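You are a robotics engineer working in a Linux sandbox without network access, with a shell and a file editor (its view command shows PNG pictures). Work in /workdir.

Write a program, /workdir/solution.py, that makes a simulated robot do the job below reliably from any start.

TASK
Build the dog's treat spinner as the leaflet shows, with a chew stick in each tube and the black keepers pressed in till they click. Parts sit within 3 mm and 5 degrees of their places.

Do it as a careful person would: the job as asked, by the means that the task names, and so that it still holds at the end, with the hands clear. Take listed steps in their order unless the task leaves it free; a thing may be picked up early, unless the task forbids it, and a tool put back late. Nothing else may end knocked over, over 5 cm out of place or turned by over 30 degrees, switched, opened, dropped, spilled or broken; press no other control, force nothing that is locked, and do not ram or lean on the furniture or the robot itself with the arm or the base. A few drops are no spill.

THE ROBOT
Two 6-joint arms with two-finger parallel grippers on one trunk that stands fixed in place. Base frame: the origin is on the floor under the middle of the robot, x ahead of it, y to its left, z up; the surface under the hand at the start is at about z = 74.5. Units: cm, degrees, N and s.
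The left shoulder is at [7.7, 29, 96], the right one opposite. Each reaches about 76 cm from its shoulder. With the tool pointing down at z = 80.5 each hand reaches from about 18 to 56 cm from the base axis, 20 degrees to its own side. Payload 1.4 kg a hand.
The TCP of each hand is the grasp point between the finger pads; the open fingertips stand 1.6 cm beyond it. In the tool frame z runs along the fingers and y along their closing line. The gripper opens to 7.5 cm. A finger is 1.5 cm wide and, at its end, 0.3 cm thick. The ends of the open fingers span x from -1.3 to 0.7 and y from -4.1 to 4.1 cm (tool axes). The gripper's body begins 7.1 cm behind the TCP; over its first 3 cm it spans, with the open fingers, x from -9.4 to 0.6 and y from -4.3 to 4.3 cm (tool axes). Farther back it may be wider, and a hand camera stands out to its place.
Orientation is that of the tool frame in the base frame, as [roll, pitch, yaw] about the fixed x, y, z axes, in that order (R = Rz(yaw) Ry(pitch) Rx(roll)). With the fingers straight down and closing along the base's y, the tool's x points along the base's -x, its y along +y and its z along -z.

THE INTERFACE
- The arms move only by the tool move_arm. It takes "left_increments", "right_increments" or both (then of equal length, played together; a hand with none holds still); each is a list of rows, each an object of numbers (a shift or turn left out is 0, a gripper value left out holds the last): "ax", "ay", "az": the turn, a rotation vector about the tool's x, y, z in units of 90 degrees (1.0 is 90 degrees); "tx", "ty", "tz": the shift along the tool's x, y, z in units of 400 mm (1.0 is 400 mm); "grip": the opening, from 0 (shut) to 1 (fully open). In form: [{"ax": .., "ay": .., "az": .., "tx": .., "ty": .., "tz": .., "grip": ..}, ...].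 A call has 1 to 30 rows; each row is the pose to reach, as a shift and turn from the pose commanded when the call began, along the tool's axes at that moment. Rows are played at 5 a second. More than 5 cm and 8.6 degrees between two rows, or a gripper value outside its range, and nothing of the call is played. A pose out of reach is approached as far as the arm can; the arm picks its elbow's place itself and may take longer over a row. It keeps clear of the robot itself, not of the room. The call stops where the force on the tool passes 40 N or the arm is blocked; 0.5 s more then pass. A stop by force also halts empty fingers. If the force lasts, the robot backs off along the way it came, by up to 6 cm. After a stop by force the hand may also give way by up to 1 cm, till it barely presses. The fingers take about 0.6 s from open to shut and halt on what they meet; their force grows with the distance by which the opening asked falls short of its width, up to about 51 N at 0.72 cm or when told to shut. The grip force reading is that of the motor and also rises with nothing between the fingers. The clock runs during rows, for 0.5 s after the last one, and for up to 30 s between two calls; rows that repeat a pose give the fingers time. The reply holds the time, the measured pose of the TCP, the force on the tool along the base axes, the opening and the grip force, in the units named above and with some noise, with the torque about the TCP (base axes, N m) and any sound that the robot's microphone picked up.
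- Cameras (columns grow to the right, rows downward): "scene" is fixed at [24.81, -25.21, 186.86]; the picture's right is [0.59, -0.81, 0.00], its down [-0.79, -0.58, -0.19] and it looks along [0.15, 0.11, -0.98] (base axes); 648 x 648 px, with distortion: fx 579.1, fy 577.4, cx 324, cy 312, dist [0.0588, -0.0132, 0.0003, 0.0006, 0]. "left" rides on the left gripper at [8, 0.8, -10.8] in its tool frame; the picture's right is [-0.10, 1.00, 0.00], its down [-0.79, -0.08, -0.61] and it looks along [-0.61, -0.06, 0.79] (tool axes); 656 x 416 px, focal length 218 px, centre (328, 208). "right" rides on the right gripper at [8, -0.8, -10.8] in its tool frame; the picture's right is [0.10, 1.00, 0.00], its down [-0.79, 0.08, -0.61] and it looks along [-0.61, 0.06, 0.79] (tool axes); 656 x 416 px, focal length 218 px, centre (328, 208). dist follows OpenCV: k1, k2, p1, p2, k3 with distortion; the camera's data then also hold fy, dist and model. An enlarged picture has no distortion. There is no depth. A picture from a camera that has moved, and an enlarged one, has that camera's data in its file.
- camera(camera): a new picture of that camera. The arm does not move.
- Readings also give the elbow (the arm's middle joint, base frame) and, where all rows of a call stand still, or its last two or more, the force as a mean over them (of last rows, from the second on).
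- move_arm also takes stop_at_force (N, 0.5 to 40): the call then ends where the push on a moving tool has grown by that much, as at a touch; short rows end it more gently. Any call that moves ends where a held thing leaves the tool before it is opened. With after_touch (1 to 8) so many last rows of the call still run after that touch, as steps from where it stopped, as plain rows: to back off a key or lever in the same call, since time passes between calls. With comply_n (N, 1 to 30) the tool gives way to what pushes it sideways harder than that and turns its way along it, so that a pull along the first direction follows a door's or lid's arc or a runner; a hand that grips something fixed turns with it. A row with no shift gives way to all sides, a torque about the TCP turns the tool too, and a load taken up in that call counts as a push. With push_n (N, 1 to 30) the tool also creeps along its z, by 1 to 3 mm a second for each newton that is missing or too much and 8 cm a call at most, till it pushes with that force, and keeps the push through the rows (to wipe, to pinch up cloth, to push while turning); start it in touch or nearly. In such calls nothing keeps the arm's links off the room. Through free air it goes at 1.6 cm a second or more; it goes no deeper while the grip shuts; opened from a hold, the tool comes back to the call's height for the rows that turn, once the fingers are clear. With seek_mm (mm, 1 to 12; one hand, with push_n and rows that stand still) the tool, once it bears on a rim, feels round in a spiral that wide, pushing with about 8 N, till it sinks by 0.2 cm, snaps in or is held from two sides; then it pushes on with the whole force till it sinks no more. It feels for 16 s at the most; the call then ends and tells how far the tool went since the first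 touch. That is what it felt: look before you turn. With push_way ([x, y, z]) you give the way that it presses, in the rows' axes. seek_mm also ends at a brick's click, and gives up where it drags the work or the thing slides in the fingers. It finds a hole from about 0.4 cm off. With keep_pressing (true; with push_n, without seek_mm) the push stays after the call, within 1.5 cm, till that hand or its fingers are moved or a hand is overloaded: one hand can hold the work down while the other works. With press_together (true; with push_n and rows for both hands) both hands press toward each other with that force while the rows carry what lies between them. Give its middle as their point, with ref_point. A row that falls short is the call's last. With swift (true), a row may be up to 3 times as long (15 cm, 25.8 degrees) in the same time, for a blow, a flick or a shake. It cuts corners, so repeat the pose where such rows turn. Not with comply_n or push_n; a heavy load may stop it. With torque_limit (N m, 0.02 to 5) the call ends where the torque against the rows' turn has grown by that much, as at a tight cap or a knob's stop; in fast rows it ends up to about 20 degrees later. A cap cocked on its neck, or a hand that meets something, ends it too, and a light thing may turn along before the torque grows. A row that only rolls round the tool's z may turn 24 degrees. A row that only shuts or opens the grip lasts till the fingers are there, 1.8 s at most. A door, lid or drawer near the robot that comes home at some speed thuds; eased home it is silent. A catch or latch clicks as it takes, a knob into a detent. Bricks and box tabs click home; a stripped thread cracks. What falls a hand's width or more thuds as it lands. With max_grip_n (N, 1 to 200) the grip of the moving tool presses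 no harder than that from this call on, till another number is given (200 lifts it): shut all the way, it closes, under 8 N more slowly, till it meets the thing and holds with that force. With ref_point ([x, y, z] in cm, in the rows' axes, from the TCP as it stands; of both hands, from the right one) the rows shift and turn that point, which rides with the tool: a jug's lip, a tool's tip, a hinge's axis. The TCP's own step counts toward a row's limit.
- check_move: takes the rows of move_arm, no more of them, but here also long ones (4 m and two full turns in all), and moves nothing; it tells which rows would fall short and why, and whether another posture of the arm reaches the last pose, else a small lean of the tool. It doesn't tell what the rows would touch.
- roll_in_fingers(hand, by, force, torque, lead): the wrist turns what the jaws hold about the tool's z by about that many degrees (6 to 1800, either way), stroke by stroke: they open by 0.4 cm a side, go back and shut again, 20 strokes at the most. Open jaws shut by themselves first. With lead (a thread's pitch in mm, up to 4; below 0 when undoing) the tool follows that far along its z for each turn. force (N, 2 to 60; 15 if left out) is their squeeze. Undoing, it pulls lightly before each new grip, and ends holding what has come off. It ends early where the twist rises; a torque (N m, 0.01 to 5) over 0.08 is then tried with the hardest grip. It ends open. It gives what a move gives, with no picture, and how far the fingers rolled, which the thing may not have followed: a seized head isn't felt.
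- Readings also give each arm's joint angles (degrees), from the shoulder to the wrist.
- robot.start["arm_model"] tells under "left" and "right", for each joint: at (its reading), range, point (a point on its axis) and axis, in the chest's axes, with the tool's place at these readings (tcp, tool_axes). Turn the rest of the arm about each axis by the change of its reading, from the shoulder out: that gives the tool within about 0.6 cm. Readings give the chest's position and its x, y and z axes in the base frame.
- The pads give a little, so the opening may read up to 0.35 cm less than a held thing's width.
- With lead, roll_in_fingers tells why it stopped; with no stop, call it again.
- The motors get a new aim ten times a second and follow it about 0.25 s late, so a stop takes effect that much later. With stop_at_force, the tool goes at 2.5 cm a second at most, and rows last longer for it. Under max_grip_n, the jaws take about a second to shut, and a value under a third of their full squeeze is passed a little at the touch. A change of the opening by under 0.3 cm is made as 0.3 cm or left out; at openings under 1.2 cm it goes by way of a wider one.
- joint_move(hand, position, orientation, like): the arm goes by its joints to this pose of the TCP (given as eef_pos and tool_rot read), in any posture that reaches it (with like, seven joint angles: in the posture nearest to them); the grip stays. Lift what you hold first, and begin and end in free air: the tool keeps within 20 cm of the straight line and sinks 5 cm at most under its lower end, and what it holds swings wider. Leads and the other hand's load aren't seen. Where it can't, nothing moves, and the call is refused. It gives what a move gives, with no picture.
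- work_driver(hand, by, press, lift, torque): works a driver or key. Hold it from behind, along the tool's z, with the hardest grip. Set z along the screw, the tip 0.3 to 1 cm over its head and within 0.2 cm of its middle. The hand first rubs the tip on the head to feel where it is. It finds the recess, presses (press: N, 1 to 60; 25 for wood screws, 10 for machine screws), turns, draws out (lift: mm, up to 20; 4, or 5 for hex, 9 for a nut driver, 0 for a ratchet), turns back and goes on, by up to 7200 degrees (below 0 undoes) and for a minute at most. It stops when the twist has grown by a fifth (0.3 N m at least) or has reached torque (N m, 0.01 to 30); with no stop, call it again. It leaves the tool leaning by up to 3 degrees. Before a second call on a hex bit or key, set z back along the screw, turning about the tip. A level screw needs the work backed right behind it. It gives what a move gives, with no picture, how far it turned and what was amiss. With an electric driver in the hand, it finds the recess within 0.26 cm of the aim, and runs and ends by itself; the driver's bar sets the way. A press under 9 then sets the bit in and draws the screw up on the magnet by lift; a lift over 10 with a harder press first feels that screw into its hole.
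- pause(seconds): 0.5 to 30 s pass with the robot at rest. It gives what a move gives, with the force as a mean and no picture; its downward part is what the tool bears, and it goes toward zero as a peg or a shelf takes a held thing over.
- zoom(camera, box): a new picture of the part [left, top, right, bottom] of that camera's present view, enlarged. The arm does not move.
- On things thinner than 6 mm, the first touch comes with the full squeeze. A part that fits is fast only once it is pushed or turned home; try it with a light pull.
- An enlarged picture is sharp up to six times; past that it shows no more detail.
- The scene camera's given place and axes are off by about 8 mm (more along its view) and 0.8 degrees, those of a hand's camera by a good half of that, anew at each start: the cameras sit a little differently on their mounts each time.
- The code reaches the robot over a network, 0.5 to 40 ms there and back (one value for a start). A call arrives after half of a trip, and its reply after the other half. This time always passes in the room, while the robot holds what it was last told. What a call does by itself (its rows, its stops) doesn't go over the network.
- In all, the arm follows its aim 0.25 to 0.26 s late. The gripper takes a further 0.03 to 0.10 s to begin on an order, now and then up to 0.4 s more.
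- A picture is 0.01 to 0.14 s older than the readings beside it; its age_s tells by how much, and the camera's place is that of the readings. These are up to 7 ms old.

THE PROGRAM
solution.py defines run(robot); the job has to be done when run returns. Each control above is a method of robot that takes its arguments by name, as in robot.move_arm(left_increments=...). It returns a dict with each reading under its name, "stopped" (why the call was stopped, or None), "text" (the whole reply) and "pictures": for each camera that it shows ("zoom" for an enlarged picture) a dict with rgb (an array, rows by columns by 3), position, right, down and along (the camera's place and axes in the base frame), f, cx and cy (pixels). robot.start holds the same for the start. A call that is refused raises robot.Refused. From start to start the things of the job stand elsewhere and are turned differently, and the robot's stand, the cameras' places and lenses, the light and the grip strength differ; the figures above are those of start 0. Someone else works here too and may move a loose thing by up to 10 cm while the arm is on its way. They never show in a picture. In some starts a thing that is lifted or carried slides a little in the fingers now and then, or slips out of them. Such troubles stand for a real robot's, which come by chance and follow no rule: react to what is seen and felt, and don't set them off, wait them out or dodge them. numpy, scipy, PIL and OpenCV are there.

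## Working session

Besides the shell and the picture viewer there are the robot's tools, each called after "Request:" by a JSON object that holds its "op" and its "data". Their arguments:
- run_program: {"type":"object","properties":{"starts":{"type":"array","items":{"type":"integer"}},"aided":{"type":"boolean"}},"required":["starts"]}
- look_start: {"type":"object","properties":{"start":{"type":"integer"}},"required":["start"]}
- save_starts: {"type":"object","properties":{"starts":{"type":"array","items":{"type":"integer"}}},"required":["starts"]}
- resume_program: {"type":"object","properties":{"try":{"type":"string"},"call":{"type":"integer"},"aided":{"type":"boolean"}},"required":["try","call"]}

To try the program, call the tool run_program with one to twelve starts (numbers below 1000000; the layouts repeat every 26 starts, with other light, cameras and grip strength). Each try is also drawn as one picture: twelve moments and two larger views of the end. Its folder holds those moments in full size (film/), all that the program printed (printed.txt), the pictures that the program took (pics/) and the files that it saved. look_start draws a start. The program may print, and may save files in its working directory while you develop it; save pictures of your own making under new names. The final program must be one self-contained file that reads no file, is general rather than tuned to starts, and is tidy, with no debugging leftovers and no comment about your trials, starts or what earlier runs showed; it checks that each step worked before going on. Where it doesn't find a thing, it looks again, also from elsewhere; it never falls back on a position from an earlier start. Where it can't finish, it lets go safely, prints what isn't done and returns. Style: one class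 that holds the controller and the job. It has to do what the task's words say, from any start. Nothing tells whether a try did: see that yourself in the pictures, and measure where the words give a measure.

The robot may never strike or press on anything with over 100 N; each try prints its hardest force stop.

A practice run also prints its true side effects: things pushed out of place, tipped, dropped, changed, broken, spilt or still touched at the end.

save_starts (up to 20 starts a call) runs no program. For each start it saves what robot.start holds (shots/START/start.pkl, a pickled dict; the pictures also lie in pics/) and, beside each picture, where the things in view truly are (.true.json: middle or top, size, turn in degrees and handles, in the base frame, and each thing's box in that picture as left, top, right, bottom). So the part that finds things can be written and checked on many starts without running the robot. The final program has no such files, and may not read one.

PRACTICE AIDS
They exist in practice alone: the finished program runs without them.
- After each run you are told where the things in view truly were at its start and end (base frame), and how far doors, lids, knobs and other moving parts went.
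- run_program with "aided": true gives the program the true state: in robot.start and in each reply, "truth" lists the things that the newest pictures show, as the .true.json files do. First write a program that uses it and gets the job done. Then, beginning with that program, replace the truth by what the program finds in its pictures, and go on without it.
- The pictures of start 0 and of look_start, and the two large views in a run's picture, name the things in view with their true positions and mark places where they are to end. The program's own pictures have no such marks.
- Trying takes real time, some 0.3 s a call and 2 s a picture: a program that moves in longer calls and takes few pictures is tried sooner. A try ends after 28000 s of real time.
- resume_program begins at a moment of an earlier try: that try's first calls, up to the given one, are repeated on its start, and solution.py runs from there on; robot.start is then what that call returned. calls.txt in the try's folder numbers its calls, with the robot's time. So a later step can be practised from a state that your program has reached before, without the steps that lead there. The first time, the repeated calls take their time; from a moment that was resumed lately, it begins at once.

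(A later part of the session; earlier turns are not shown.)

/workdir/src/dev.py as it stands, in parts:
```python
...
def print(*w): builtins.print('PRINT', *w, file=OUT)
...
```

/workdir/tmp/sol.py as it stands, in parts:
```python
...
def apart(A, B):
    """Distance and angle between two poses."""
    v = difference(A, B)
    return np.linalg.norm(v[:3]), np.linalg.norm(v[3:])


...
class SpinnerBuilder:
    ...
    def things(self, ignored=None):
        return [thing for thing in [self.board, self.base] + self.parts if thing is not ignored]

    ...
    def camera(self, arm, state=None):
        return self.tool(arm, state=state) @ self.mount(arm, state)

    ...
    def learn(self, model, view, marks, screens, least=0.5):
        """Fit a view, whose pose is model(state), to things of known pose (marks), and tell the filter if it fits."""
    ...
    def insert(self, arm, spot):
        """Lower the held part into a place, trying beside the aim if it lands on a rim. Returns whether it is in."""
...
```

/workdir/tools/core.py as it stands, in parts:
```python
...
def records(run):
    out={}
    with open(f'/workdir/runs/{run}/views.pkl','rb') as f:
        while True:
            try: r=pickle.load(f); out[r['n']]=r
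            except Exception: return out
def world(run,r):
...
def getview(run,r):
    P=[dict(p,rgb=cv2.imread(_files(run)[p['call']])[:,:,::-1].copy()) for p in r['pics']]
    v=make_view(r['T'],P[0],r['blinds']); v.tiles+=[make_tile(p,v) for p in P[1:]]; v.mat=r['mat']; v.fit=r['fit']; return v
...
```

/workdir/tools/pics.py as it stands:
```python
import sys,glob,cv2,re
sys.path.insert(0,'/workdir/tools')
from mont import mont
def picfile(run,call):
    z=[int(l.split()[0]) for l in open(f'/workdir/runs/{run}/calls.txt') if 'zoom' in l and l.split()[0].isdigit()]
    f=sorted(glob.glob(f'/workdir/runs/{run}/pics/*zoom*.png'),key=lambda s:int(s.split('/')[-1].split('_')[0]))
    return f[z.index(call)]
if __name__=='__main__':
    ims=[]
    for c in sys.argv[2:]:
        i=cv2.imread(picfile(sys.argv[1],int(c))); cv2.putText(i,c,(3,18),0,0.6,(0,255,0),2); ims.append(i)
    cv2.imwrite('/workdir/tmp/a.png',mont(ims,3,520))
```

```bash
cd /workdir && cat src/70_plan.py src/80_act.py
```

```text
    # ------------------------------------------------------------ planning

    def obstacles(self, ignored=None):
        """The table, the things on it, the leaflet, the robot's own plate and the ironing board on the left."""
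        blocks = [box(200, 200, (-2, TABLE_TOP))]
        blocks += [apply(thing.T, block) for thing in self.things(ignored) for block in thing.shape.blocks]
        blocks += [np.vstack([box((17.5, 45), 30, (-1, 0)), box((31, 45), 30, (29, 30))]),
                   apply(self.stand(), box((-10, 16.5), 43, (85, 89.5))), box((-100, 29), (57.5, 120), (0, 13.5))]
        return [column(block) for block in blocks]

    def hand_costs(self, arm, T, width, ways, obstacles, gap=FINGER_GAP, least_margin=3.0, least_room=0.0):
        """How awkward tool poses are (inf: impossible), judged by reach, also ways off them, and by room."""
        cost = np.full(len(T), np.inf)
        extremes = np.array([(8.6, 0, -12, 2.7), (-9.4, 0, -5, 0), (-4.4, 0, -16.6, 4.2)])
        lowest = (extremes[:, :3] @ T[:, 2, :3].T - extremes[:, 3:]).min(0) + T[:, 2, 3]
        k = np.flatnonzero((lowest > TABLE_TOP) & (T[:, 2, 2] < 0.1))
        q, margin = self.joints_for(arm, T[k])
        for way in ways:
            keep = margin > least_margin
            k, q = k[keep], q[keep]
            margin = np.minimum(margin[keep], self.joints_for(arm, shift(way) @ T[k])[1] + 1.5)
        keep = margin > least_margin
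        k, q, margin = k[keep], q[keep], margin[keep]
        for w in np.unique(width[k]):
            same = width[k] == w
            balls = hand_balls(round(float(w), 1), gap)
            links, radii = arm_balls(arm.name, q[same])
            room = np.minimum(clearance(apply(np.float32(T[k[same]]), balls[:, :3]), balls[:, 3], obstacles),
                              clearance(apply(self.stand(), links), radii, obstacles))
            tight = 0.7 * (np.exp(-room.clip(-1) / 0.25) - np.exp(-4)).sum(1)
            cost[k[same]] = np.where(room.min(1) > least_room, tight + 3 * np.exp(-margin[same] / 4), np.inf)
        return cost

    def place_costs(self, spot, holds, obstacles, arms=None, **limits):
        """Cost of having a part at a place, for each arm (rows) and each way to hold it (columns)."""
        T = shift(spot.proud * Z) @ spot.T @ holds.T
        ways = [spot.way] + [spot.way * Z] * bool(spot.way[0])
        level = np.abs(T[:, 2, 1]) < 0.6
        cost = np.full((len(arms or self.arms), len(T)), np.inf)
        for row, arm in zip(cost, arms or self.arms):
            row[level] = self.hand_costs(arm, T[level], holds.width[level], ways, obstacles, **limits)
        if spot.entry:
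            # To guide a part in, the camera has to look down on the place; to press it, the tool has to stand steep.
            camera = T @ self.arms[0].mount
            sight = apply(inverse(camera), [np.r_[spot.T[:2, 3], BASE_TOP]])[:, 0]
            cost += np.interp(np.arctan2(-sight[:, 1], sight[:, 2]) / DEG, (30, 45, 60), (0, 5, 15))
            cost += np.interp(camera[:, 2, 3] - T[:, 2, 3], (0, 4), (15, 0))
            cost += spot.pressed * np.interp(-T[:, 2, 2], (0.3, 0.6, 0.8, 1), (8, 3, 1, 0))
        return cost + spot.cost

    def stations(self, part, obstacles):
        """Free places where a part can wait for another grasp: the racks' holes and level ground."""
        reach = {"post": 4.5, "keeper": 2.2, "tube": 2.4, "stick": 4.0}[part.kind]
        grid = np.array([(x, y, z) for z, half_x, half_y in ((0, 15.5, 39), (BASE_TOP, 6.5, 11.5))
                         for x in np.arange(-half_x + 1, min(half_x, 10), 1.0) for y in np.arange(-half_y, half_y, 1.0)])
        low, beside_holes = grid[:, 2] == 0, np.abs(grid[:, 0]) - 1.4
        grid[~low] = apply(self.base.T, grid[~low])
        room = clearance(grid[:, None] + 0.3 * Z, 0, [o for o in obstacles if o.high[2] > BASE_TOP + 0.1], 9.0).min(1)
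        room[low] = clearance(grid[low, None], 0, obstacles[2:], 9.0).min(1)
        if part.kind != "post":
            room[~low] = np.minimum(room[~low], beside_holes[~low])
        from_robot = apply(inverse(self.stand()), grid)
        merit = np.minimum(room, reach + 3) - 0.1 * np.abs(from_robot[:, 0] - 40) - 0.02 * np.abs(from_robot[:, 1])
        merit[room < 2.6] = -np.inf
        flat, lying, upturned = rot(0, 90 * DEG), rot(1, 90 * DEG), rot(0, np.pi)
        rests = {"post": [(flat, 0.9, 0), (lying, 2.0, 4)], "keeper": [(flat, 0.9, 0), (lying, 2.0, 4), (upturned, 1.2, 4)],
                 "tube": [(np.eye(3), 4.75, 0), (lying, 1.9, 1), (upturned, 4.75, 4)], "stick": [(lying, 1.0, 3)]}
        rests = [(R, height, cost) for R, height, cost in rests[part.kind] if cost < 4 or abs(R[2] @ part.T[2, :3]) > 0.8]
        found = []
        for _ in range(10):
            k = np.argmax(merit)
            if merit[k] == -np.inf:
                break
            merit[np.linalg.norm((grid - grid[k]) * (1, 1, 3), axis=1) < 9] = -np.inf
            for R, height, cost in rests:
                yaws = np.arange(0, 180, 45) if abs(R[2, 2]) > 0.5 else np.arange(0, 360, 30 if R[2, 1] > 0.5 else 45)
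                T = pose(rot(2, yaws * DEG) @ R, grid[k] + height * Z)
                around = [o for o in obstacles if o.high[2] > grid[k, 2] + 0.1]
                free = clearance(apply(T, part.shape.skin) * (1, 1, 0), 0, around).min(1) > 0.6
                found += [place(one, cost, proud=0.08) for one in T[free]]
        holes, height, depth = {"post": (POST_RACK, 4.6, 1.6), "keeper": (KEEPER_RACK, 0.2, 1.0),
                                "tube": ([], 0, 0), "stick": (CUPS, 4.8, 2.0)}[part.kind]
        others = obstacles[len(self.board.shape.blocks) + 1:]
        for hole in holes:
            T = shift(hole + height * Z)
            if clearance(apply(T[None], part.shape.skin), 0, others).min() > 0.4:
                found.append(place(T, 1.0, depth, 0.3, (0, 0, depth + 1.8)))
        return found

    def in_the_way(self, part, T, margin):
        """The other loose parts that come within margin of a part at the pose T, or lie over it."""
        skin = apply(T[None], part.shape.skin)
        return [other for other in self.parts if other is not part and not other.seat
                and clearance(skin, 0, [column(apply(other.T, other.shape.corners))], margin + 1).min() < margin]

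    def plan(self, part, seat, aside=None):
        """The cheapest chain of grasps that brings a part to the seat, or else away from the points aside.

        Returns the first arm and grasp, the chain's cost, and all places with what it costs to go on from them.
        """
        obstacles, holds, step = self.obstacles(part), grasps(part.kind), 4.0
        here = self.place_costs(place(part.T, way=(0, 0, 3.5)), holds, obstacles) + holds.cost + step
        here += 2 * step * len(self.in_the_way(part, shift(2 * Z) @ part.T, -0.2))
        for arm, T in part.failed:
            alike = np.abs(part.T @ holds.T - T)[:, :3] * (3, 3, 3, 1)
            here[int(arm is self.arms[1])] += step * np.exp(-alike.max((1, 2)))
        if not np.isfinite(here).any() or (aside is None and self.in_the_way(part, seat.T, 0.2)):
            return None

        def costs(spot):
            """The part may arrive in any of its like turns."""
            cost = self.place_costs(spot, holds, obstacles).reshape(2, len(like_turns(part.kind)), -1)
            return np.float32(np.tile(cost.min(1), cost.shape[1]))

        seat.cost, places = 0.0, [seat]
        if aside is not None:
            places = [spot for spot in self.stations(part, obstacles) if np.hypot(*(aside - spot.T[:3, 3]).T[:2]).min() > 13]
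        onward, values = functools.reduce(np.minimum, map(costs, places), np.inf), np.zeros(len(places))
        if aside is None and (here + onward).min() > 2 * step + 1 and (waits := self.stations(part, obstacles)):
            direct, leaving = onward, np.array([costs(spot) - spot.cost for spot in waits])
            arrivals = [(k, spot, leaving[k] + spot.cost) for k, spot in enumerate(waits)]
            for hops in range(6):
                if hops == 3 and (here + onward).min() > 6 * step:
                    arrivals += [(k, tilted, costs(tilted)) for k, spot in enumerate(waits) for tilted in askew(spot, part)]
                values = (leaving + onward + holds.cost).min((1, 2)) + step
                onward = functools.reduce(np.minimum, (cost + values[k] for k, _, cost in arrivals), direct)
            places, values = places + [spot for _, spot, _ in arrivals], np.r_[0, [values[k] for k, _, _ in arrivals]]
        total = here + onward
        row, k = np.unravel_index(np.argmin(total), total.shape)
        if not np.isfinite(total[row, k]):
            return None
        return Record(part=part, seat=seat, arm=self.arms[row], grasp=holds.T[k], width=holds.width[k],
                      cost=total[row, k], places=places, values=values, clicks=self.clicks)

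    def choose_place(self, arm):
        """The best of the plan's places for the part as it now sits in the hand, and the like hold that goes with it."""
        part, plan, obstacles = arm.held, arm.plan, self.obstacles(arm.held)
        turns = like_turns(part.kind)
        holds = Record(T=turns @ inverse(arm.hold), width=np.full(len(turns), plan.width))
        best, least = (None, arm.hold), plan.cost + 12
        for k in np.argsort(plan.values):
            if plan.values[k] >= least:
                break
            spot = plan.places[k]
            cost = self.place_costs(spot, holds, obstacles, [arm], least_margin=1.0, least_room=-0.25)[0]
            if cost.min() + plan.values[k] < least:
                best, least = (spot, inverse(holds.T[np.argmin(cost)])), cost.min() + plan.values[k]
        return best

    def useful_pushes(self, part, obstacles):
        """Pushes (contact point, shift, pose after it) that may leave a part easier to grasp, the best first."""
        holds, body, found = grasps(part.kind), convex(apply(part.T, part.shape.corners)), []
        extent = part.shape.corners.max(0)
        half_length = part.T[:3, np.argmax(extent)] * extent.max()
        shoulders = apply(self.stand(), [(6, 30 * side, 96) for side in SIDE.values()])[:, None, :2]
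        for angle, length, share in itertools.product(np.arange(0, 360, 22.5), (3, 6), (-0.7, 0, 0.7)):
            ahead, inner = rot(2, angle * DEG) @ X, body.centre + share * half_length
            rear = body.planes[body.planes[:, :3] @ ahead < -0.01]
            depths = (rear[:, :3] @ inner + rear[:, 3]) / (rear[:, :3] @ ahead)
            if unit(rear[np.argmin(depths), :2]) @ ahead[:2] > -0.8:
                continue
            poses = pushed(part, inner - depths.min() * ahead, length * ahead)
            room = clearance(apply(poses, part.shape.skin) + 0.25 * Z, 0, obstacles).min(1)
            far = np.linalg.norm(poses[:, :2, 3] - shoulders, axis=2).min(0).clip(48) + (TABLE_FRONT + 8 - poses[:, 0, 3]).clip(0) * 10
            grasp = np.min(self.place_costs(place(poses[-1]), holds, obstacles) + holds.cost)
            cost = min(grasp, 12) + 1.5 * (far[-1] - far[0]) - 3 * room[-1] - 10 * min(room.min() - min(room[0], 0), 0)
            if cost < 13 and room.min() > min(room[0], 0) - 0.3:
                found.append((cost + self.rng.normal(), inner - depths.min() * ahead, length * ahead, poses[-1]))
        return [push[1:] for push in sorted(found, key=lambda push: push[0])]

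    def plan_push(self, part):
        """An arm, its tool's pose beside a part, a useful shift and the part's pose after it, or None."""
        turns = np.array(list(itertools.product(range(0, 360, 30), range(0, 76, 15), range(0, 360, 30)))) * DEG
        R = rot(2, turns[:, 0]) @ rot(1, turns[:, 1]) @ rot(2, turns[:, 2]) @ POINT_DOWN
        obstacles, everything, shut = self.obstacles(part), self.obstacles(), np.zeros(len(R))
        ground = apply(part.T, part.shape.corners)[:, 2].min()
        for (contact, way, after), height, gap in itertools.product(self.useful_pushes(part, obstacles), (-0.3, 0.4), (1.5, 0.8)):
            tip = np.minimum(contact, (np.inf, np.inf, ground + 2)) + height * Z - gap * unit(way)
            T, way = pose(R, tip - R @ FINGERTIP), way + (gap - 0.5) * unit(way)
            cost = np.array([self.hand_costs(arm, T, shut, [3 * Z], everything, 0) + turns[:, 1] + sum(
                self.hand_costs(arm, shift(share * way) @ T, shut, [3 * Z], obstacles, 0) for share in (0.35, 0.7, 1))
                for arm in self.arms])
            row, k = np.unravel_index(np.argmin(cost), cost.shape)
            if np.isfinite(cost[row, k]):
                return self.arms[row], T[k], way, after
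        return None

    # ------------------------------------------------------------ handling parts

    @staticmethod
    def around(part):
        return apply(part.T, box(*(np.abs(part.shape.corners).max(0) + 1.5)))

    def see_hold(self, arm, *focuses):
        """Look at how the held part sits in the fingers. Returns whether it could be made out."""
        part = arm.held
        view = self.look(arm, self.around(part), *focuses)
        T, best, least = self.tool(arm), None, 0.4
        for shifts, turns, rng in (((0.15, 0.05, 0.15), (1, 3, 1), None), ((0.8, 0.1, 0.8), (3, 15, 3), self.rng)):
            part.T = T @ arm.hold
            share = fit_pose(part, [view], self.things(), spread(shifts, turns, T[:3, :3]), 2 * shifts[0], rng)
            self.note("hold", np.array(view.fit), round(share, 2), difference(inverse(T) @ part.T, arm.hold) * [1, 1, 1, 57, 57, 57])
            if share > least:
                best, least = inverse(T) @ part.T, share
            if share > 0.65:
                break
        if best is not None:
            arm.hold = best
        part.T = T @ arm.hold
        return best is not None

    def roomy_opening(self, T, width, part):
        """How far the fingers may open around a part at the tool pose T."""
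        obstacles = self.obstacles(part)
        for gap in (1.0, 0.7, 0.45):
            balls = hand_balls(round(float(width), 1), gap + 0.15)
            if clearance(apply(T[None], balls[:, :3]), balls[:, 3], obstacles).min() > 0:
                return width + 2 * gap
        return width + 2 * FINGER_GAP

    def pick(self, plan):
        """Grasp the plan's part and lift it, if it is still where it was and comes to sit well in the fingers."""
        arm, part, planned = plan.arm, plan.part, plan.part.T @ plan.grasp
        self.note('PLAN', part.kind, arm.name, round(plan.cost, 1), plan.width, part.T[:3, 3], 'z', planned[:3, 2], 'x', planned[:3, 0], apply(plan.grasp, [PAD_POINT]))
        above = shift(3.5 * unit(Z - planned[2, 1] * planned[:3, 1]))
        part.failed.append((arm, planned))
        self.travel(arm, self.joints_for(arm, above @ planned)[0], min(plan.width + 2, FULL_OPENING))
        if not self.track(part, [self.look(arm, self.around(part))]):
            return self.lose(part)
        T = part.T @ plan.grasp
        if np.dot(apart(T, planned), (1, 5)) > 1.2:
            return
        self.slide(arm, above @ T, opening=self.roomy_opening(T, plan.width, part))
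        self.slide(arm, T, stop_at_force=25)
        self.grip(arm, 0, max_grip_n=self.GRIP_FORCE[part.kind])
        if abs(arm.opening + 0.15 - plan.width) < 0.45:
            arm.held, arm.hold, arm.plan, arm.origin = part, inverse(plan.grasp), plan, T
            self.slide(arm, above @ T)
            if self.see_hold(arm):
                part.failed.pop()
                return
            self.slide(arm, T, in_touch=True)
        self.let_go(arm, part, plan.width)

    def let_go(self, arm, part, width=0.0):
        """Open the fingers, lift them off a part and see where it has come to rest."""
        arm.held = None
        self.grip(arm, self.roomy_opening(self.tool(arm), max(width, arm.opening + 0.1), part))
        self.rise(arm, 3.5)
        if not part.seat and not self.track(part, [self.look(arm, self.around(part))]):
            self.lose(part)

    def has_clicked(self, arm):
        """Whether the held part is a keeper that has snapped into its post, and so must not be pulled."""
        return arm.held.kind == "keeper" and self.clicks > arm.plan.clicks and apart(arm.held.T, arm.plan.seat.T)[0] < 2

    def put_back(self, arm):
        arm.held.failed.append((arm, arm.origin))
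        self.travel(arm, self.joints_for(arm, shift(3.5 * Z) @ arm.origin)[0])
        self.slide(arm, shift(0.2 * Z) @ arm.origin, 0.5, in_touch=True)
        self.let_go(arm, arm.held)

    def put(self, arm):
        """Bring the held part to the best of its plan's places, or else back, and let go there."""
        part, spot = arm.held, arm.plan.seat
        if not self.has_clicked(arm):
            spot, arm.hold = self.choose_place(arm)
            if spot is None:
                return self.put_back(arm)
            self.note("put", spot.seat, spot.T[:3, 3], spot.T[:3, 2], "tool z", (spot.T @ inverse(arm.hold))[:3, 2])
            spot.cost += 7
            if not self.insert(arm, spot):
                return self.rise(arm, max(0.5, spot.way[2] - (part.T - spot.T)[2, 3]))
        if spot.seat and (not spot.pressed or self.press(arm)):
            part.seat, spot.part = spot, part
        elif spot.seat:
            part.failed.append((arm, self.tool(arm)))
        self.let_go(arm, part)

    def insert(self, arm, spot):
        """Lower the held part into a place, trying beside the aim if it lands on a rim. Returns whether it is in."""
        def tool_at(offset):
            return shift(offset) @ spot.T @ inverse(arm.hold)

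        self.travel(arm, self.joints_for(arm, tool_at(spot.way))[0])
        self.see_hold(arm)
        if self.joints_for(arm, tool_at([spot.way * Z, spot.proud * Z]))[1].min() < -1:
            return False
        if spot.way[0]:
            self.slide(arm, tool_at(spot.way * Z))
        part, ready = arm.held, (max(spot.entry, spot.proud) + 0.5) * Z
        mouth = [spot.T[:3, 3] + (FOOT[part.kind] + spot.entry + 0.8) * Z + box(2.2, 1.5, 1.5)] * (spot.entry > 1)
        # The camera judges distance less well than direction, so most tries lie along its line of sight.
        along = unit((spot.T - self.camera(arm))[:3, 3] * (1, 1, 0))
        for a, b in ((0, 0), (-1, 0), (1, 0), (0, 0), (0, 1), (0, -1), (-1.8, 0), (1.8, 0), (-1, 1), (1, -1), (-1, -1), (1, 1)):
            aside = 0.2 * (a * along + b * np.cross(Z, along)) * (1, not spot.pressed, 0)
            self.slide(arm, tool_at(aside + ready), 0.5)
            self.see_hold(arm, *mouth)
            self.slide(arm, tool_at(aside + ready - 0.2 * Z))
            if self.sink(arm, spot, lambda offset: tool_at(aside + offset)):
                if not spot.entry:
                    return True
                self.see_hold(arm, *mouth)
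                if spot.pressed:
                    self.centre(arm, spot, tool_at)
                self.note("in", difference(part.T, shift(spot.proud * Z) @ spot.T) * [1, 1, 1, 57, 57, 57])
                if within(part.T, shift(spot.proud * Z) @ spot.T, SNUG[part.kind]):
                    return True
            if self.has_clicked(arm) or not spot.entry:
                break
            self.rise(arm, spot.entry + 1.2 - (part.T - spot.T)[2, 3])
        return self.has_clicked(arm)

    def sink(self, arm, spot, tool_at):
        """Go down step by step, wiggling where something resists. Returns whether the part got all the way down."""
        foot = apply(arm.hold, [FOOT[arm.held.kind] * Z * bool(spot.entry)])[0]
        wiggle = rot(2, np.arange(12) * 60 * DEG) @ X * np.r_[[0.25] * 11, 0][:, None]

        def reach(offsets, newtons):
            self.bear(arm, tool_at(offsets), foot, -newtons * Z)
            self.note("sink", np.reshape(offsets, (-1, 3))[-1, 2].round(2), newtons, apply(self.tool(arm) - tool_at(0 * Z), [foot])[0], arm.force)
            return apply(self.tool(arm) - tool_at(0 * Z), [foot])[0, 2]

        first, last = max(spot.entry - 0.45, spot.proud), spot.proud - 0.15 * (not spot.proud)
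        for aim in np.linspace(first, last, min(int((first - last) / 0.45) + 2, 7) if spot.entry else 1):
            height = reach(aim * Z, 0)
            if height > max(aim, spot.proud + 0.1) + 0.33:
                reach(wiggle + height * Z, 4)
                height = reach(aim * Z, 0)
                if height > max(aim, spot.proud + 0.1) + 0.3:
                    break
        if height > aim + 0.15:
            self.unsettle(0.1)
            reach((height - 0.05) * Z, 0)
        return height < spot.proud + min(SNUG[arm.held.kind][2], 0.65)

    def centre(self, arm, spot, tool_at):
        """Nudge the held keeper along its slot till it is flush with its post."""
        aim = -0.1 * Z
        for _ in range(4):
            miss = (arm.held.T - spot.T)[:3, 3] @ spot.T[:3, 1]
            self.note("centre", round(miss, 2))
            if abs(miss) < 0.06 or self.has_clicked(arm):
                break
            aim = aim - np.clip(miss, -0.15, 0.15) * spot.T[:3, 1]
            self.slide(arm, tool_at(aim), in_touch=True)
            self.see_hold(arm)

    def press(self, arm):
        """Bear down ever harder on the held keeper, as long as it stays put. Returns whether it has clicked."""
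        start, point, moved = self.tool(arm), arm.hold[:3, 3], -0.2 * Z
        for newtons in (0, *range(2, self.press_limit + 1, 3)):
            if self.has_clicked(arm) or np.linalg.norm(arm.force) > 33 or np.linalg.norm(moved) > 0.5 + 0.06 * newtons:
                break
            self.bear(arm, shift(moved * Z) @ start, point, -newtons * Z)
            moved = apply(self.tool(arm) - start, [point])[0]
            self.note("press", newtons, moved, arm.force, self.clicks)
        self.press_limit = max(newtons + 3, 20) if self.has_clicked(arm) else min(self.press_limit + 2, 38)
        self.bear(arm, shift(-0.15 * Z) @ start, point, 0 * Z)
        self.unsettle(0.1)
        return self.has_clicked(arm)

    def push(self, part):
        """Push a part that no grasp can reach to a better place, with the shut fingertips."""
        choice = self.plan_push(part)
        if choice is None:
            return
        arm, T, way, after = choice
        self.note("DRAG", part.kind, arm.name, part.T[:3, 3], way, T[:3, 2], apply(T, [FINGERTIP]))
        self.travel(arm, self.joints_for(arm, shift(3 * Z) @ T)[0], 0)
        self.slide(arm, T, 0.5, stop_at_force=15)
        self.slide(arm, shift(way) @ T, 0.5, stop_at_force=15)
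        self.slide(arm, shift(way - 0.4 * unit(way)) @ T)
        self.rise(arm, 3)
        part.T, part.failed = after, []
```

```bash
cd /workdir && ls; ls tools tmp | head -100; cat tools/core.py; cat tools/rep.py; cat tools/lg.sh; cat tmp/fits.py; cat tools/build.py; ls runs 2>/dev/null | tail -30
```

```text
pics
runs
shots
solution.py
src
start0
tmp
tools
tmp:
a.png
b.png
b.py
cal1.pkl
cal1.py
cal2.pkl
cal2.py
cal3.py
cal4.py
d.py
e.py
fine.py
fits.py
here.py
k.py
p.py
prof.out
prof.py
ps1.txt
ps2.txt
seatsfar.py
sol.py
t1.py
t2.py
t3.py
t4.py
t5.py
t6.py
t7.py
tk.py
why.py
why2.py
world0.pkl
world2.pkl

tools:
build.py
core.py
ed.py
kin0.py
lg.sh
mont.py
pics.py
plansim.py
presses.py
rep.py
show.py
tab.py
top.py
u.py
import os
os.environ['OPENBLAS_NUM_THREADS']='1'
import glob,sys
sys.path.insert(0,'/workdir/tools')
from u import *
import build
open('/workdir/tmp/sol.py','w').write(build.source()); sys.path.insert(0,'/workdir/tmp')
from sol import *
def draw(tile,seen,motion=np.eye(4),edges=True,col=(255,0,255),im=None):
    if im is None:
        im=(255*(tile.rgb/255).clip(0,1)**0.75).astype(np.uint8).copy(); im[tile.free==0]//=2
        if edges: im[tile.pixels[:,1],tile.pixels[:,0]]=(0,255,255)
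    for s in seen:
        if s.tile is tile:
            for q in project(tile,apply(inverse(tile.view.T)@motion,s.points)): cv2.circle(im,tuple(int(v*16) for v in q.clip(-999,9999)),20,col,-1,cv2.LINE_AA,4)
    return im
def tool(h,r): return pose(Rotation.from_euler('xyz',r[h+'_tool_rot'],degrees=True).as_matrix(),r[h+'_eef_pos'])

KIND={'forked post':'post','axle keeper':'keeper','treat tube':'tube','chew stick':'stick'}
class Fake:
    def __init__(s,n): s.start=start(n%26)
def load_survey(run):
    n=int(run.split('start')[1]); st,cov,V=pickle.load(open(f'/workdir/runs/{run}/survey.pkl','rb'))
    b=SpinnerBuilder(Fake(n)); b.state=st if len(st)==43 else np.insert(st,4,[0,0,0]); views=[]
    for T,bl,pics in V:
        v=make_view(T,pics[0],bl); v.tiles+=[make_tile(p,v) for p in pics[1:]]; v.mat=np.median(colours_at(MAT_POINTS,v,b.things()),0); views.append(v)
    return b,views,n%26
def truth(n):
    c=np.r_[centre(n),75.3]
    return [(KIND[t['name']],np.array(t['centre'])-c,t['tilt']) for t in things(n) if t['name'] in KIND]
def crops(b,p,views=None,size=220,zoomonly=False):
    out=[]
    for s in sightings(p,views or p.views,b.things()):
        if zoomonly and s.tile is s.tile.view.tiles[0]: continue
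        uv=project(s.tile,apply(inverse(s.tile.view.T),s.points)); c=(uv.min(0)+uv.max(0))/2; r=np.ptp(uv,axis=0).max()*.7+4; k=size/2/r
        M=np.array([[k,0,size/2-k*c[0]],[0,k,size/2-k*c[1]]]); im=cv2.warpAffine(draw(s.tile,[],edges=False),M,(size,size))
        for q in (s.tile.edges@M[:,:2].T+M[:,2]).round().astype(int):
            if 0<=q.min() and q.max()<size: im[q[1],q[0]]=(0,255,255)
        for q in uv@M[:,:2].T+M[:,2]: cv2.circle(im,tuple(int(v*16) for v in q),14,(255,0,255),-1,cv2.LINE_AA,4)
        out.append(im)
    return out

import pics as _pics, functools
@functools.lru_cache(None)
def _files(run):
    z=[int(l.split()[0]) for l in open(f'/workdir/runs/{run}/calls.txt') if 'zoom' in l and l.split()[0].isdigit()]
    f=sorted(glob.glob(f'/workdir/runs/{run}/pics/*zoom*.png'),key=lambda s:int(s.split('/')[-1].split('_')[0]))
    return dict(zip(z,f))
def records(run):
    out={}
    with open(f'/workdir/runs/{run}/views.pkl','rb') as f:
        while True:
            try: r=pickle.load(f); out[r['n']]=r
            except Exception: return out
def world(run,r):
    b=SpinnerBuilder(Fake(int(run.split('start')[1]))); b.state=r['state'].copy(); b.cov=r['before'][1].copy(); b.base.T=b.base_pose(b.state)
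    for seat in itertools.chain(*b.seats.values()): seat.T=b.base.T@seat.on_base
    arm=b.arms[r['arm']=='right']; arm.q=r['q']; arm.opening=r['opening']; b.other(arm).q=REST[b.other(arm).name]
    for kind,colour,T,seat,held in r['parts']:
        p=Record(kind=kind,colour=colour,shape=SHAPES[kind],T=T,seat=None,done=False,failed=[],checked=True); b.parts.append(p)
        if seat is not None:
            p.seat=min(b.seats[kind],key=lambda s:abs(s.on_base[1,3]-seat[1,3])); p.seat.part=p; p.done=True; p.on_base=inverse(b.base.T)@T
        if held: arm.held,arm.hold=p,r['hold']
    return b,arm
def getview(run,r):
    P=[dict(p,rgb=cv2.imread(_files(run)[p['call']])[:,:,::-1].copy()) for p in r['pics']]
    v=make_view(r['T'],P[0],r['blinds']); v.tiles+=[make_tile(p,v) for p in P[1:]]; v.mat=r['mat']; v.fit=r['fit']; return v
def overlay(b,v,things=None,edges=False):
    seen=[s for t in things or b.things() for s in sightings(t,[v],b.things())]
    return [draw(t,seen,edges=edges) for t in v.tiles]
def true_poses(run,R):
    """per record: true centres of parts in the frame of the estimated base, via the true base"""
    base=np.r_[centre(int(run.split('start')[1])%26),75.3]; out={}
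    for n,r in R.items():
        for t in r['truth'] or []:
            if t['name']=='spinner base': base=np.r_[t['centre'][:2],75.3]
        out[n]=[(KIND[t['name']],np.array(t['centre'])-base+np.r_[r['state'][4:6],0],t) for t in r['truth'] or [] if t['name'] in KIND]
    return out
import sys,re,glob
for pat in sys.argv[1:]:
  for d in sorted(glob.glob(f'/workdir/runs/{pat}*'),key=lambda s:int(s.split('start')[1])):
    L=open(d+'/log.txt').read().splitlines(); out=[]; snap=[]; ins=0
    for i,l in enumerate(L):
        w=l.split()
        if len(w)<2: continue
        if w[1]=='PLAN': out.append(f'{w[0]}{w[2][0]}{w[3][0].upper()}'); ins=0
        if w[1]=='DRAG': out.append(w[0]+'DRAG')
        if w[1]=='put': out[-1]+='>'+('S' if w[2]=='True' else 'w'); ins=0
        if w[1]=='sink' and not L[i-2].split()[1]=='sink':
            ins+=1
            if ins>1: out[-1]+='*'
        if w[1]=='press' and 'snap' in L[i-2]: out[-1]+=f'({w[2]}N)'
        if w[1]=='INSPECT' and w[3]!='True': out.append('BAD')
        if w[1]=='track' and float(w[3])>0.55 and float(w[3])<0.65: out.append(f'[{w[0]}trk{w[3]}]')
        if w[0]=='PRINT': out.append('{'+re.sub(r'stopped in row \d+ |; the comm.*|The | is not where it was|\(the read.*','',l[6:])[:70]+'}')
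        if w[1]=='CRASH': out.append('CRASH '+' | '.join(x.strip() for x in L[-5:-2]))
        if w[1]=='END': out.append(f'END{w[0]} cpu{float(w[3]):.0f} {w[-1]}MB')
    print(d.split('/')[-1]+':',*out)
#!/bin/bash
# lg.sh RUN from to [all]
awk -v a=$2 -v b=$3 '$1+0>0{n=$1} n>=a && n<=b' /workdir/runs/$1/log.txt | grep -vE "^[0-9]+ (post|keeper|tube|stick) [a-z]+ [0-9.]+ \[[^]]*\] 0\.[0-3]" | ( [ -n "$4" ] && cat || grep -v "  drive" ) | tr -s ' ' | sed 's/\[ /[/g; s/ \]/]/g' | cut -c1-170
import sys; sys.path.insert(0,'/workdir/tools')
from core import *
np.set_printoptions(precision=1,suppress=True,linewidth=200)
run=sys.argv[1]; R=records(run)
for n in list(R)[:int(sys.argv[2])]:
    r=R[n]; f=7+18*(r['arm']=='right'); print(n,r['arm'][0],'%.2f %.2f'%r['fit'],r['state'][:7]*[1,1,1,57,1,1,57],r['state'][f:f+6]*57,r['T'][:3,3])
print(centre(int(run.split('start')[1])%26), R[list(R)[0]]['before'][0][:4])
import glob,sys
def source(extra=()):
    return ''.join(open(f).read() for f in sorted(glob.glob('/workdir/src/[0-9]*.py'))+[f'/workdir/src/{e}.py' for e in extra])
if __name__=='__main__':
    s=source(sys.argv[1:]); compile(s,'solution.py','exec'); open('/workdir/solution.py','w').write(s); print(len(s.splitlines()),'lines')
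015_start0
015_start3
016_start0
016_start1
016_start3
017_start0
017_start1
017_start2
017_start3
018_start1
018_start10
018_start11
018_start12
018_start13
018_start2
018_start4
018_start5
018_start6
018_start7
018_start8
018_start9
019_start13
019_start19
019_start2
019_start21
019_start24
```

```bash
cd /workdir && python3 tmp/fits.py 019_start13 12; python3 tmp/fits.py 019_start19 12; python3 tools/rep.py 019_start19 019_start21 019_start24 019_start2 018; df -h . | tail -1; du -sh runs
```

```text
6 l 0.79 0.00 [50.3 -7.2 75.3 -0.3  0.   0.   0. ] [0.4 0.6 1.1 0.5 0.5 1.9] [ 2.  48.  36.4]
9 l 0.93 0.79 [50.2 -7.2 75.3 -0.3 -0.1  0.  -0.1] [0.4 0.4 1.3 0.7 0.5 1.8] [-9.9 36.1 38.9]
12 l 0.84 0.94 [50.5 -7.4 75.3 -0.   0.  -0.1 -0.1] [0.3 0.6 1.  0.8 0.7 2.1] [ 1.6 24.3 39.1]
16 l 0.89 0.96 [50.2 -7.4 75.   0.1  0.  -0.1 -0. ] [0.3 0.3 1.1 1.2 0.7 2.2] [-10.1  11.6  38.7]
20 r 0.54 0.00 [50.1 -7.6 74.5 -0.1  0.  -0.1 -0. ] [ 0.8 -2.4 -4.8  1.2 -0.8  3.1] [-1.7  0.4 44.2]
23 r 0.00 0.00 [50.1 -7.6 74.5 -0.1  0.  -0.1 -0. ] [ 0.8 -2.4 -4.8  1.2 -0.8  3.1] [ -9.9 -11.8  39.1]
26 r 0.00 0.00 [50.1 -7.6 74.5 -0.1  0.  -0.1 -0. ] [ 0.8 -2.4 -4.8  1.2 -0.8  3.1] [  0.7 -24.1  38.5]
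30 r 0.00 0.00 [50.2 -7.5 74.3  0.   0.  -0.1 -0. ] [ 1.1 -3.5 -6.1  2.3 -1.   3.6] [-10.1 -35.6  39. ]
33 r 0.00 0.00 [50.2 -7.5 74.3  0.   0.  -0.1 -0. ] [ 1.1 -3.5 -6.1  2.3 -1.   3.6] [ -2.  -47.8  38.2]
38 l 0.85 0.00 [50.2 -7.4 74.4  0.2  0.  -0.1 -0. ] [0.2 0.3 2.3 0.1 0.7 2.4] [ 7.6 46.9 35.4]
41 l 0.95 0.90 [50.2 -7.4 74.4  0.3  0.  -0.  -0. ] [0.2 0.4 2.  0.3 0.7 2.4] [ 1.5 35.7 39. ]
44 l 0.93 0.94 [50.3 -7.4 74.5  0.3  0.  -0.1 -0. ] [0.2 0.5 1.9 0.3 0.7 2.4] [ 6.6 25.1 36.2]
[50.7 -7.5] [52.1 -7.4 75.3 -0. ]
6 l 0.61 0.00 [61.7 -2.1 75.1  1.2  0.   0.   0. ] [ 0.4  0.1  0.3  0.7 -0.   1.7] [-3.5 47.4 35.9]
9 l 0.74 0.00 [61.7 -2.2 75.2  0.9  0.   0.   0. ] [ 0.5  0.1  0.3  0.3 -0.6  1.3] [-10.1  36.3  39.1]
12 l 0.76 0.90 [61.4 -2.1 75.2  0.9 -0.  -0.  -0.1] [ 0.6 -0.2  0.7  0.4 -0.3  1.1] [-3.1 24.6 37.5]
16 l 0.80 0.95 [61.1 -2.  75.2  0.9 -0.  -0.  -0.1] [ 0.6 -0.1  0.6  0.1 -0.3  0.9] [-9.5 12.  38.3]
20 r 0.75 0.97 [60.8 -2.4 75.3  0.4 -0.1 -0.  -0.1] [-0.2  0.3 -0.3 -0.7  0.6 -0.4] [-4.9 -5.2 37.5]
23 r 0.75 0.95 [60.8 -2.5 75.3  0.3 -0.  -0.  -0. ] [-0.2  0.4 -0.3 -0.6  0.8 -0.4] [ -9.2 -11.9  38.9]
26 r 0.82 0.88 [60.7 -2.6 75.3  0.2 -0.   0.  -0. ] [-0.3  0.5 -0.5 -0.5  0.8 -0.4] [ -6.3 -23.7  39. ]
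30 r 0.82 0.00 [60.9 -2.3 75.3  0.5 -0.   0.  -0. ] [-0.2  0.5 -0.9 -0.1  1.2 -0.4] [-10.1 -36.1  39.4]
33 r 0.86 0.00 [60.8 -2.2 75.2  0.3 -0.   0.  -0. ] [-0.1  0.2 -0.2 -0.5  1.2 -0.6] [ -5.  -46.   36.4]
37 l 0.93 0.00 [60.8 -2.1 75.2  0.4 -0.   0.  -0. ] [ 0.5  0.3 -0.1  0.7 -0.1  0.6] [-30.2  32.8   8.3]
43 l 0.90 0.00 [60.8 -2.1 75.3  0.4 -0.   0.  -0. ] [ 0.5  0.3 -0.2  0.9 -0.2  0.6] [-30.5  32.6   7.9]
46 l 0.87 0.90 [60.7 -2.1 75.2  0.4  0.   0.   0. ] [ 0.6  0.5 -0.2  0.9 -0.3  0.4] [-19.8   3.3   8.3]
[60.7 -2.5] [62.9 -1.1 75.3  0. ]
019_start19: 33pL>w 55pR>S 88pL {Stopped: (left hand): the held thing left the tool} {post.} 108pL>w 131pL>S 163pL>w 191pL>S 227pL>w 248pL>w 270pL>S 304tR>w 326tL>S 361tR>S 395tR>S {Stopped: (right hand): the held thing left the tool} {tube.} 416tR>S 449kL>w 471kL>w 495kR>S** 553kR>S(17N) 590kR>w 611kL>w 639kL>S 659kL 674kL>S 710kR>S 747kR>S 783kR>S(14N) 818kL {keeper.} 831kL>w 855kL>S(14N) 900DRAG 916kL>w 938kL>w 960kL>w 984kL {Stopped: (left hand): the held thing left the tool} {keeper.} 1003kL>S(17N) 1038sL>S 1071sR>S 1105sR>S [1138trk0.6] [1149trk0.57] {spinner is built.} END1150 cpu306 589MB
019_start21: 65pL>w 87pR>S 119pL>S* 164pL>w 187pL>S 222pL>S 242pL>w 263pL>S 284pL>S 305pL>S 336tR 340tR>w 362tR>S** 417tR>S 449tR>w 471tR>S 503kR>w 524kL>w 552kR>S(14N) 588kL>w 610kL>w 635kR>S(17N) 676kL>w 701kL>w* 735kR>S 756kR>S 792kR>S(17N) 838DRAG 854kL>w 875kL>S>w 901kL>S(14N) 936sR>S 971sR>S 1004sR>S [1046trk0.64] {spinner is built.} END1047 cpu293 586MB
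019_start24: 33pR>S 66pL>w 94pL>S 129pL>w 152pL>S 183pL>w 204pL>w 232pL>S********** 388tR>w 411tL>S 445tR>S 479tR>w 502tR>S 535kL>w 557kR>S(14N) 603kL {keeper.} 617kL>w 641kL>S(14N) 677kL>w 699kL>w 723kL>S** [781trk0.63] 781kL>S(17N) 816kL>w 837kL>w 859kL>w 883kL>S 920kL>S 956kL>S(14N) 1000sL>S 1033sR>S 1068sR>S {spinner is built.} END1114 cpu268 574MB
019_start2: 33pL>w 55pR>S 89pL>w 117pL>S 154pL>w 183pL>S 227DRAG 242pL>w 269pL>S 303tR>w {Stopped: (right hand): the held thing left the tool} {tube.} 328tL>w 350tL>S 383tR>w 405tL>S 439tR>S 473kL>w 496kR>S(14N) 534kL>w 559kL>S(17N) 596kL>w 618kL>w [642trk0.63] 642kL>S(17N) 678kL>w 699kL>w 723kL>S(14N) 758sL>S 792sR>S 826sR>S {spinner is built.} END874 cpu240 579MB
019_start21: 65pL>w 87pR>S 119pL>S* 164pL>w 187pL>S 222pL>S 242pL>w 263pL>S 284pL>S 305pL>S 336tR 340tR>w 362tR>S** 417tR>S 449tR>w 471tR>S 503kR>w 524kL>w 552kR>S(14N) 588kL>w 610kL>w 635kR>S(17N) 676kL>w 701kL>w* 735kR>S 756kR>S 792kR>S(17N) 838DRAG 854kL>w 875kL>S>w 901kL>S(14N) 936sR>S 971sR>S 1004sR>S [1046trk0.64] {spinner is built.} END1047 cpu293 586MB
019_start24: 33pR>S 66pL>w 94pL>S 129pL>w 152pL>S 183pL>w 204pL>w 232pL>S********** 388tR>w 411tL>S 445tR>S 479tR>w 502tR>S 535kL>w 557kR>S(14N) 603kL {keeper.} 617kL>w 641kL>S(14N) 677kL>w 699kL>w 723kL>S** [781trk0.63] 781kL>S(17N) 816kL>w 837kL>w 859kL>w 883kL>S 920kL>S 956kL>S(14N) 1000sL>S 1033sR>S 1068sR>S {spinner is built.} END1114 cpu268 574MB
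018_start1: 33pR>S 63pL {Stopped: (left hand): the held thing left the tool} {post.} 83pL>w 111pL>S 144pL>w 166pL>S 199pL>w 220pL>S 251tR>w 274tL>S 308tR>S 342tR>w {Stopped: (right hand): the held thing left the tool} {tube.} 364tR>w 385tR>S 420kR>S(14N) 470kL>S(17N) 518kL>w {Stopped: (left hand): the held thing left the tool} {keeper.} 540kL>w 561kL>S(14N) 599kL>w 621kR>w 645kL>S(14N) 683sL>S 716sR>S 750sR>S [785trk0.6] BAD {spinner is built.} END801 cpu386 385.695098208MB
018_start2:
018_start4:
018_start5:
018_start6: 33pL>w 55pR>S 87pL>w 116pL>S 150pL>w 172pL>S 214kL>w 237DRAG [254trk0.6] 254pL [258trk0.58]>w 277pL>S 308tR>w 331tL>S 365tR>S BAD 403tR>S 438kL>w 461kR>S***********>S***********>S***********>S***********>S***********>S*********** 1767kR>S 1806kR>S(17N) 1845kL>w********************** {Stopped: (left hand): the arm was blocked (forearm on something outsid}>w 1937kL>S [1977trk0.56] 1977kR>S(17N) 2021kL {keeper.} 2035kL>w 2058kL>S(14N) 2096kL>w 2119kL>S(14N) 2158sR>S {Stopped: (right hand): the held thing left the tool} {stick.} 2180sR>S 2214sR>S 2249sR>w 2278sR>S [2324trk0.59] {spinner is built.} END2325 cpu496 495.786691852MB
018_start7: 33pR>S 65pR>S 95pL {Stopped: (left hand): the force on the tool passed its limit at 48 N } 100pL>w 121pL>w 149pL>S 185pL {Stopped: (left hand): the force on the tool passed its limit at 40 N } 190pL {Stopped: (left hand): the force on the tool passed its limit at 58 N } 194pL>S 227tR>S 262tR 277tR>S 310tR>S 343kL>w 365kR>S(17N) 416DRAG 432DRAG {keeper.} 447kL>w [471trk0.57] 471kR>S(14N) 509kL>w 535kR>S(14N) 584DRAG {keeper.} 602DRAG {Stopped: (right hand): the force on the tool changed by as much as was} 630DRAG {Stopped: (right hand): the force on the tool passed its limit at 44 N } 647DRAG {Stopped: (right hand): the force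 on the tool changed by as much as was} 671DRAG {Stopped: (right hand): the force on the tool changed by as much as was} 686DRAG {keeper.} 702kL>S 740kL>S {Stopped: (left hand): the arm was blocked}>S* {Stopped: (left hand): the arm was blocked}>S {Stopped: (left hand): the arm was blocked}>S 886kL>w [911trk0.58] 911kL {keeper.} 923kL>w 944kR>w 966kL>S 1004kL {keeper.} 1018kL>S 1057kL>S 1106kL>S 1144kL>S 1182kL>w 1204kL>S 1247kR>S 1285kL>w 1307kL>S 1349kL>w 1371kL>S 1411kL>w 1432kL>S* {Stopped: (left hand): the arm was blocked}>S(17N) 1521sR>S [1556trk0.62] 1556sR>S [1589trk0.63] 1589sR>S [1632trk0.57] {spinner is built.} END1633 cpu649 649.362299577MB
018_start8: 65pL>w 87pR>S 119pL>S 150pL>S
018_start9: 66pR>w 87pR>S 118pL>S 155pL>w 177pL>w 205pL>S 238pL>w 260pL>S 292tR>S 326tR>S 368DRAG
018_start10: 33pL>S 64pL>S 95pL>S 126pL>S {Stopped: (left hand): the held thing left the tool} {post.} 147pL>w 168pL>S 200tR>w 222tL>S 256tR>w {Stopped: (right hand): the held thing left the tool} {tube.} 278tR>w 299tL>S 333tR>S 367kR
018_start11:
018_start12:
018_start13:
/dev/vda        252G  4.4G   77G   6% /
2.9G	runs
```

```bash
cd /workdir && python3 tools/show.py 019_start13 14w 17w 20w 23w; cat tools/show.py
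```

```text
import sys; sys.path.insert(0,'/workdir/tools')
from core import *
run=sys.argv[1]; R=records(run); ims=[]
for a in sys.argv[2:]:
    n=int(a.rstrip('wz')); r=R[min(k for k in R if k>=n)]; b,arm=world(run,r); o=overlay(b,getview(run,r))
    for i in (o[:1] if a[-1]=='w' else o[1:] if a[-1]=='z' else o): cv2.putText(i,a,(3,18),0,0.6,(0,255,0),2); ims.append(i)
save('a',mont(ims,2 if len(ims)<5 else 3,656 if len(ims)<5 else 520))
```

View /workdir/tmp/a.png

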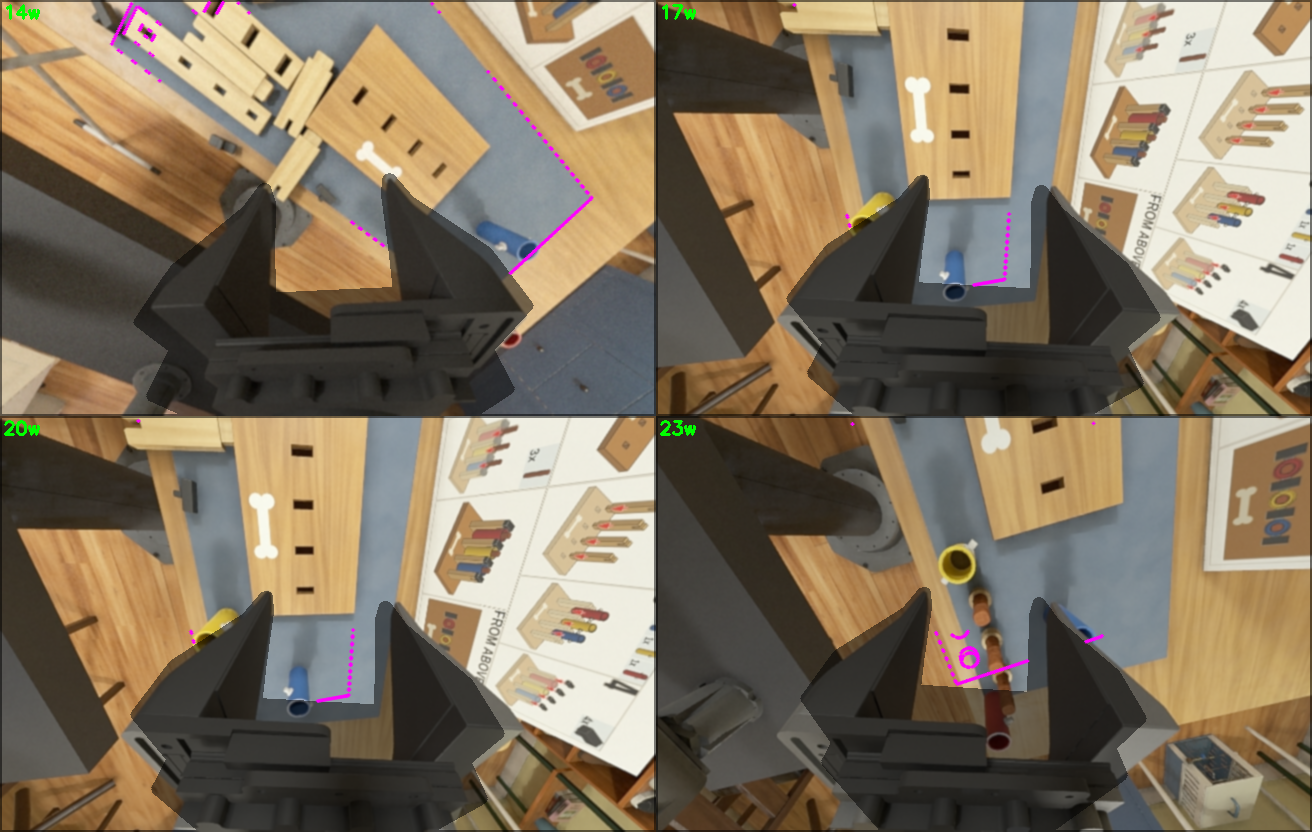

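```bash
cd /workdir && cat > tmp/cal5.py <<'E'
import sys; sys.path.insert(0,'/workdir/tools')
from core import *
import time
np.set_printoptions(precision=1,suppress=True,linewidth=200)
for run in sys.argv[1:]:
    R=records(run); ks=list(R)[:9]
    if len(ks)<9: continue
    s0,c0=R[ks[0]]['before']; out=[]
    for n in ks[2:7]:
        r=R[n]; b,arm=world(run,r); b.parts=[]; v=getview(run,r); res=[]
        for seed in range(2):
            b.state,b.cov=s0.copy(),c0.copy(); b.base.T=np.eye(4); b.rng=np.random.default_rng(seed)
            sh=b.learn(lambda s:b.camera(arm,s),v,[b.board,b.base],b.things(),0.2)
            d=apart(v.T,r['T']); res.append('%.2f'%sh+('' if d[0]<1 else '(%.0f)'%d[0]))
        out.append(r['arm'][0]+':'+'/'.join(res))
    print(run,*out,b.state[25:31]*57,flush=True)
E
(python3 tmp/cal5.py 019_start13 019_start19 019_start2 019_start21 019_start24 018_start1 018_start6 > tmp/o1.txt &  python3 tmp/cal5.py 018_start7 018_start8 018_start9 018_start10 017_start0 017_start3 > tmp/o2.txt; wait); cat tmp/o1.txt tmp/o2.txt
```

```text
019_start13 l:0.89/0.89 l:0.92/0.92 r:0.95(7)/0.95(7) r:0.83(6)/0.83(6) r:0.82(6)/0.82(6) [ 0.4  0.4  0.9 -0.2  0.7  1.9]
019_start19 l:0.80/0.80 l:0.86/0.86 r:0.89/0.89 r:0.85/0.85 r:0.85/0.85 [ 0.2  0.3 -0.2 -0.6  0.6 -1.1]
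019_start2 l:0.80/0.80 l:0.84/0.84 l:0.85/0.85 r:0.88/0.88 r:0.92/0.92 [-0.1  0.2 -0.5 -1.6 -1.1 -0.8]
019_start21 l:0.91/0.91 l:0.87/0.87 r:0.89/0.89 r:0.80/0.80 r:0.88/0.88 [-0.5  0.1  1.7  2.2 -1.7 -2. ]
019_start24 l:0.87/0.87 l:0.90/0.90 l:0.98/0.98 r:0.92/0.92 r:0.94/0.94 [ 0.2  0.1  0.3  0.1 -1.9  1.5]
018_start1 l:0.82/0.82 l:0.88/0.88 l:0.94/0.94 r:0.92/0.92 r:0.88/0.88 [ 0.1  0.2  0.7  0.7 -1.   0.4]
018_start6 l:0.85/0.85 l:0.90/0.90 r:0.96/0.96 r:0.91/0.91 r:0.90/0.90 [ 0.2  0.1  0.5  0.6 -0.5  0.2]
018_start7 l:0.91/0.91 l:0.91/0.91 r:0.87/0.87 r:0.82/0.82 r:0.86/0.86 [ 0.8 -0.4 -0.1  1.  -0.   1.3]Traceback (most recent call last):
  File "/workdir/tmp/cal5.py", line 10, in <module>
    r=R[n]; b,arm=world(run,r); b.parts=[]; v=getview(run,r); res=[]
                                              ~~~~~~~^^^^^^^
  File "/workdir/tools/core.py", line 66, in getview
    P=[dict(p,rgb=cv2.imread(_files(run)[p['call']])[:,:,::-1].copy()) for p in r['pics']]
                             ~~~~~~^^^^^
  File "/workdir/tools/core.py", line 46, in _files
    z=[int(l.split()[0]) for l in open(f'/workdir/runs/{run}/calls.txt') if 'zoom' in l and l.split()[0].isdigit()]
                                  ~~~~^^^^^^^^^^^^^^^^^^^^^^^^^^^^^^^^^^
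FileNotFoundError: [Errno 2] No such file or directory: '/workdir/runs/018_start8/calls.txt'
```

```bash
cd /workdir && cat > tmp/z.py <<'E'
import sys; sys.path.insert(0,'/workdir/tools')
from core import *
for run in sys.argv[1:]:
    R=records(run); z=[(n,r['arm'][0]) for n,r in R.items() if max(r['fit'])==0]
    lo=[(n,'%.2f'%r['fit'][0]) for n,r in R.items() if 0<r['fit'][0]<0.6]
    print(run,len(R),z[:30],'low',len(lo))
E
python3 tmp/z.py 019_start19 019_start2 019_start21 019_start24 018_start1 018_start6 018_start7 017_start0 017_start3; cat runs/019_start24/printed.txt | head; ls runs/019_start24
```

```text
019_start19 228 [] low 0
019_start2 173 [] low 0
019_start21 209 [(379, 'r'), (389, 'r')] low 0
019_start24 209 [] low 0
018_start1 163 [] low 0
018_start6 489 [] low 0
018_start7 307 [] low 0
017_start0 122 [(504, 'r')] low 0
017_start3 136 [] low 2
calls.txt
film
film.png
log.txt
pics
printed.txt
solution.py
views.pkl
```

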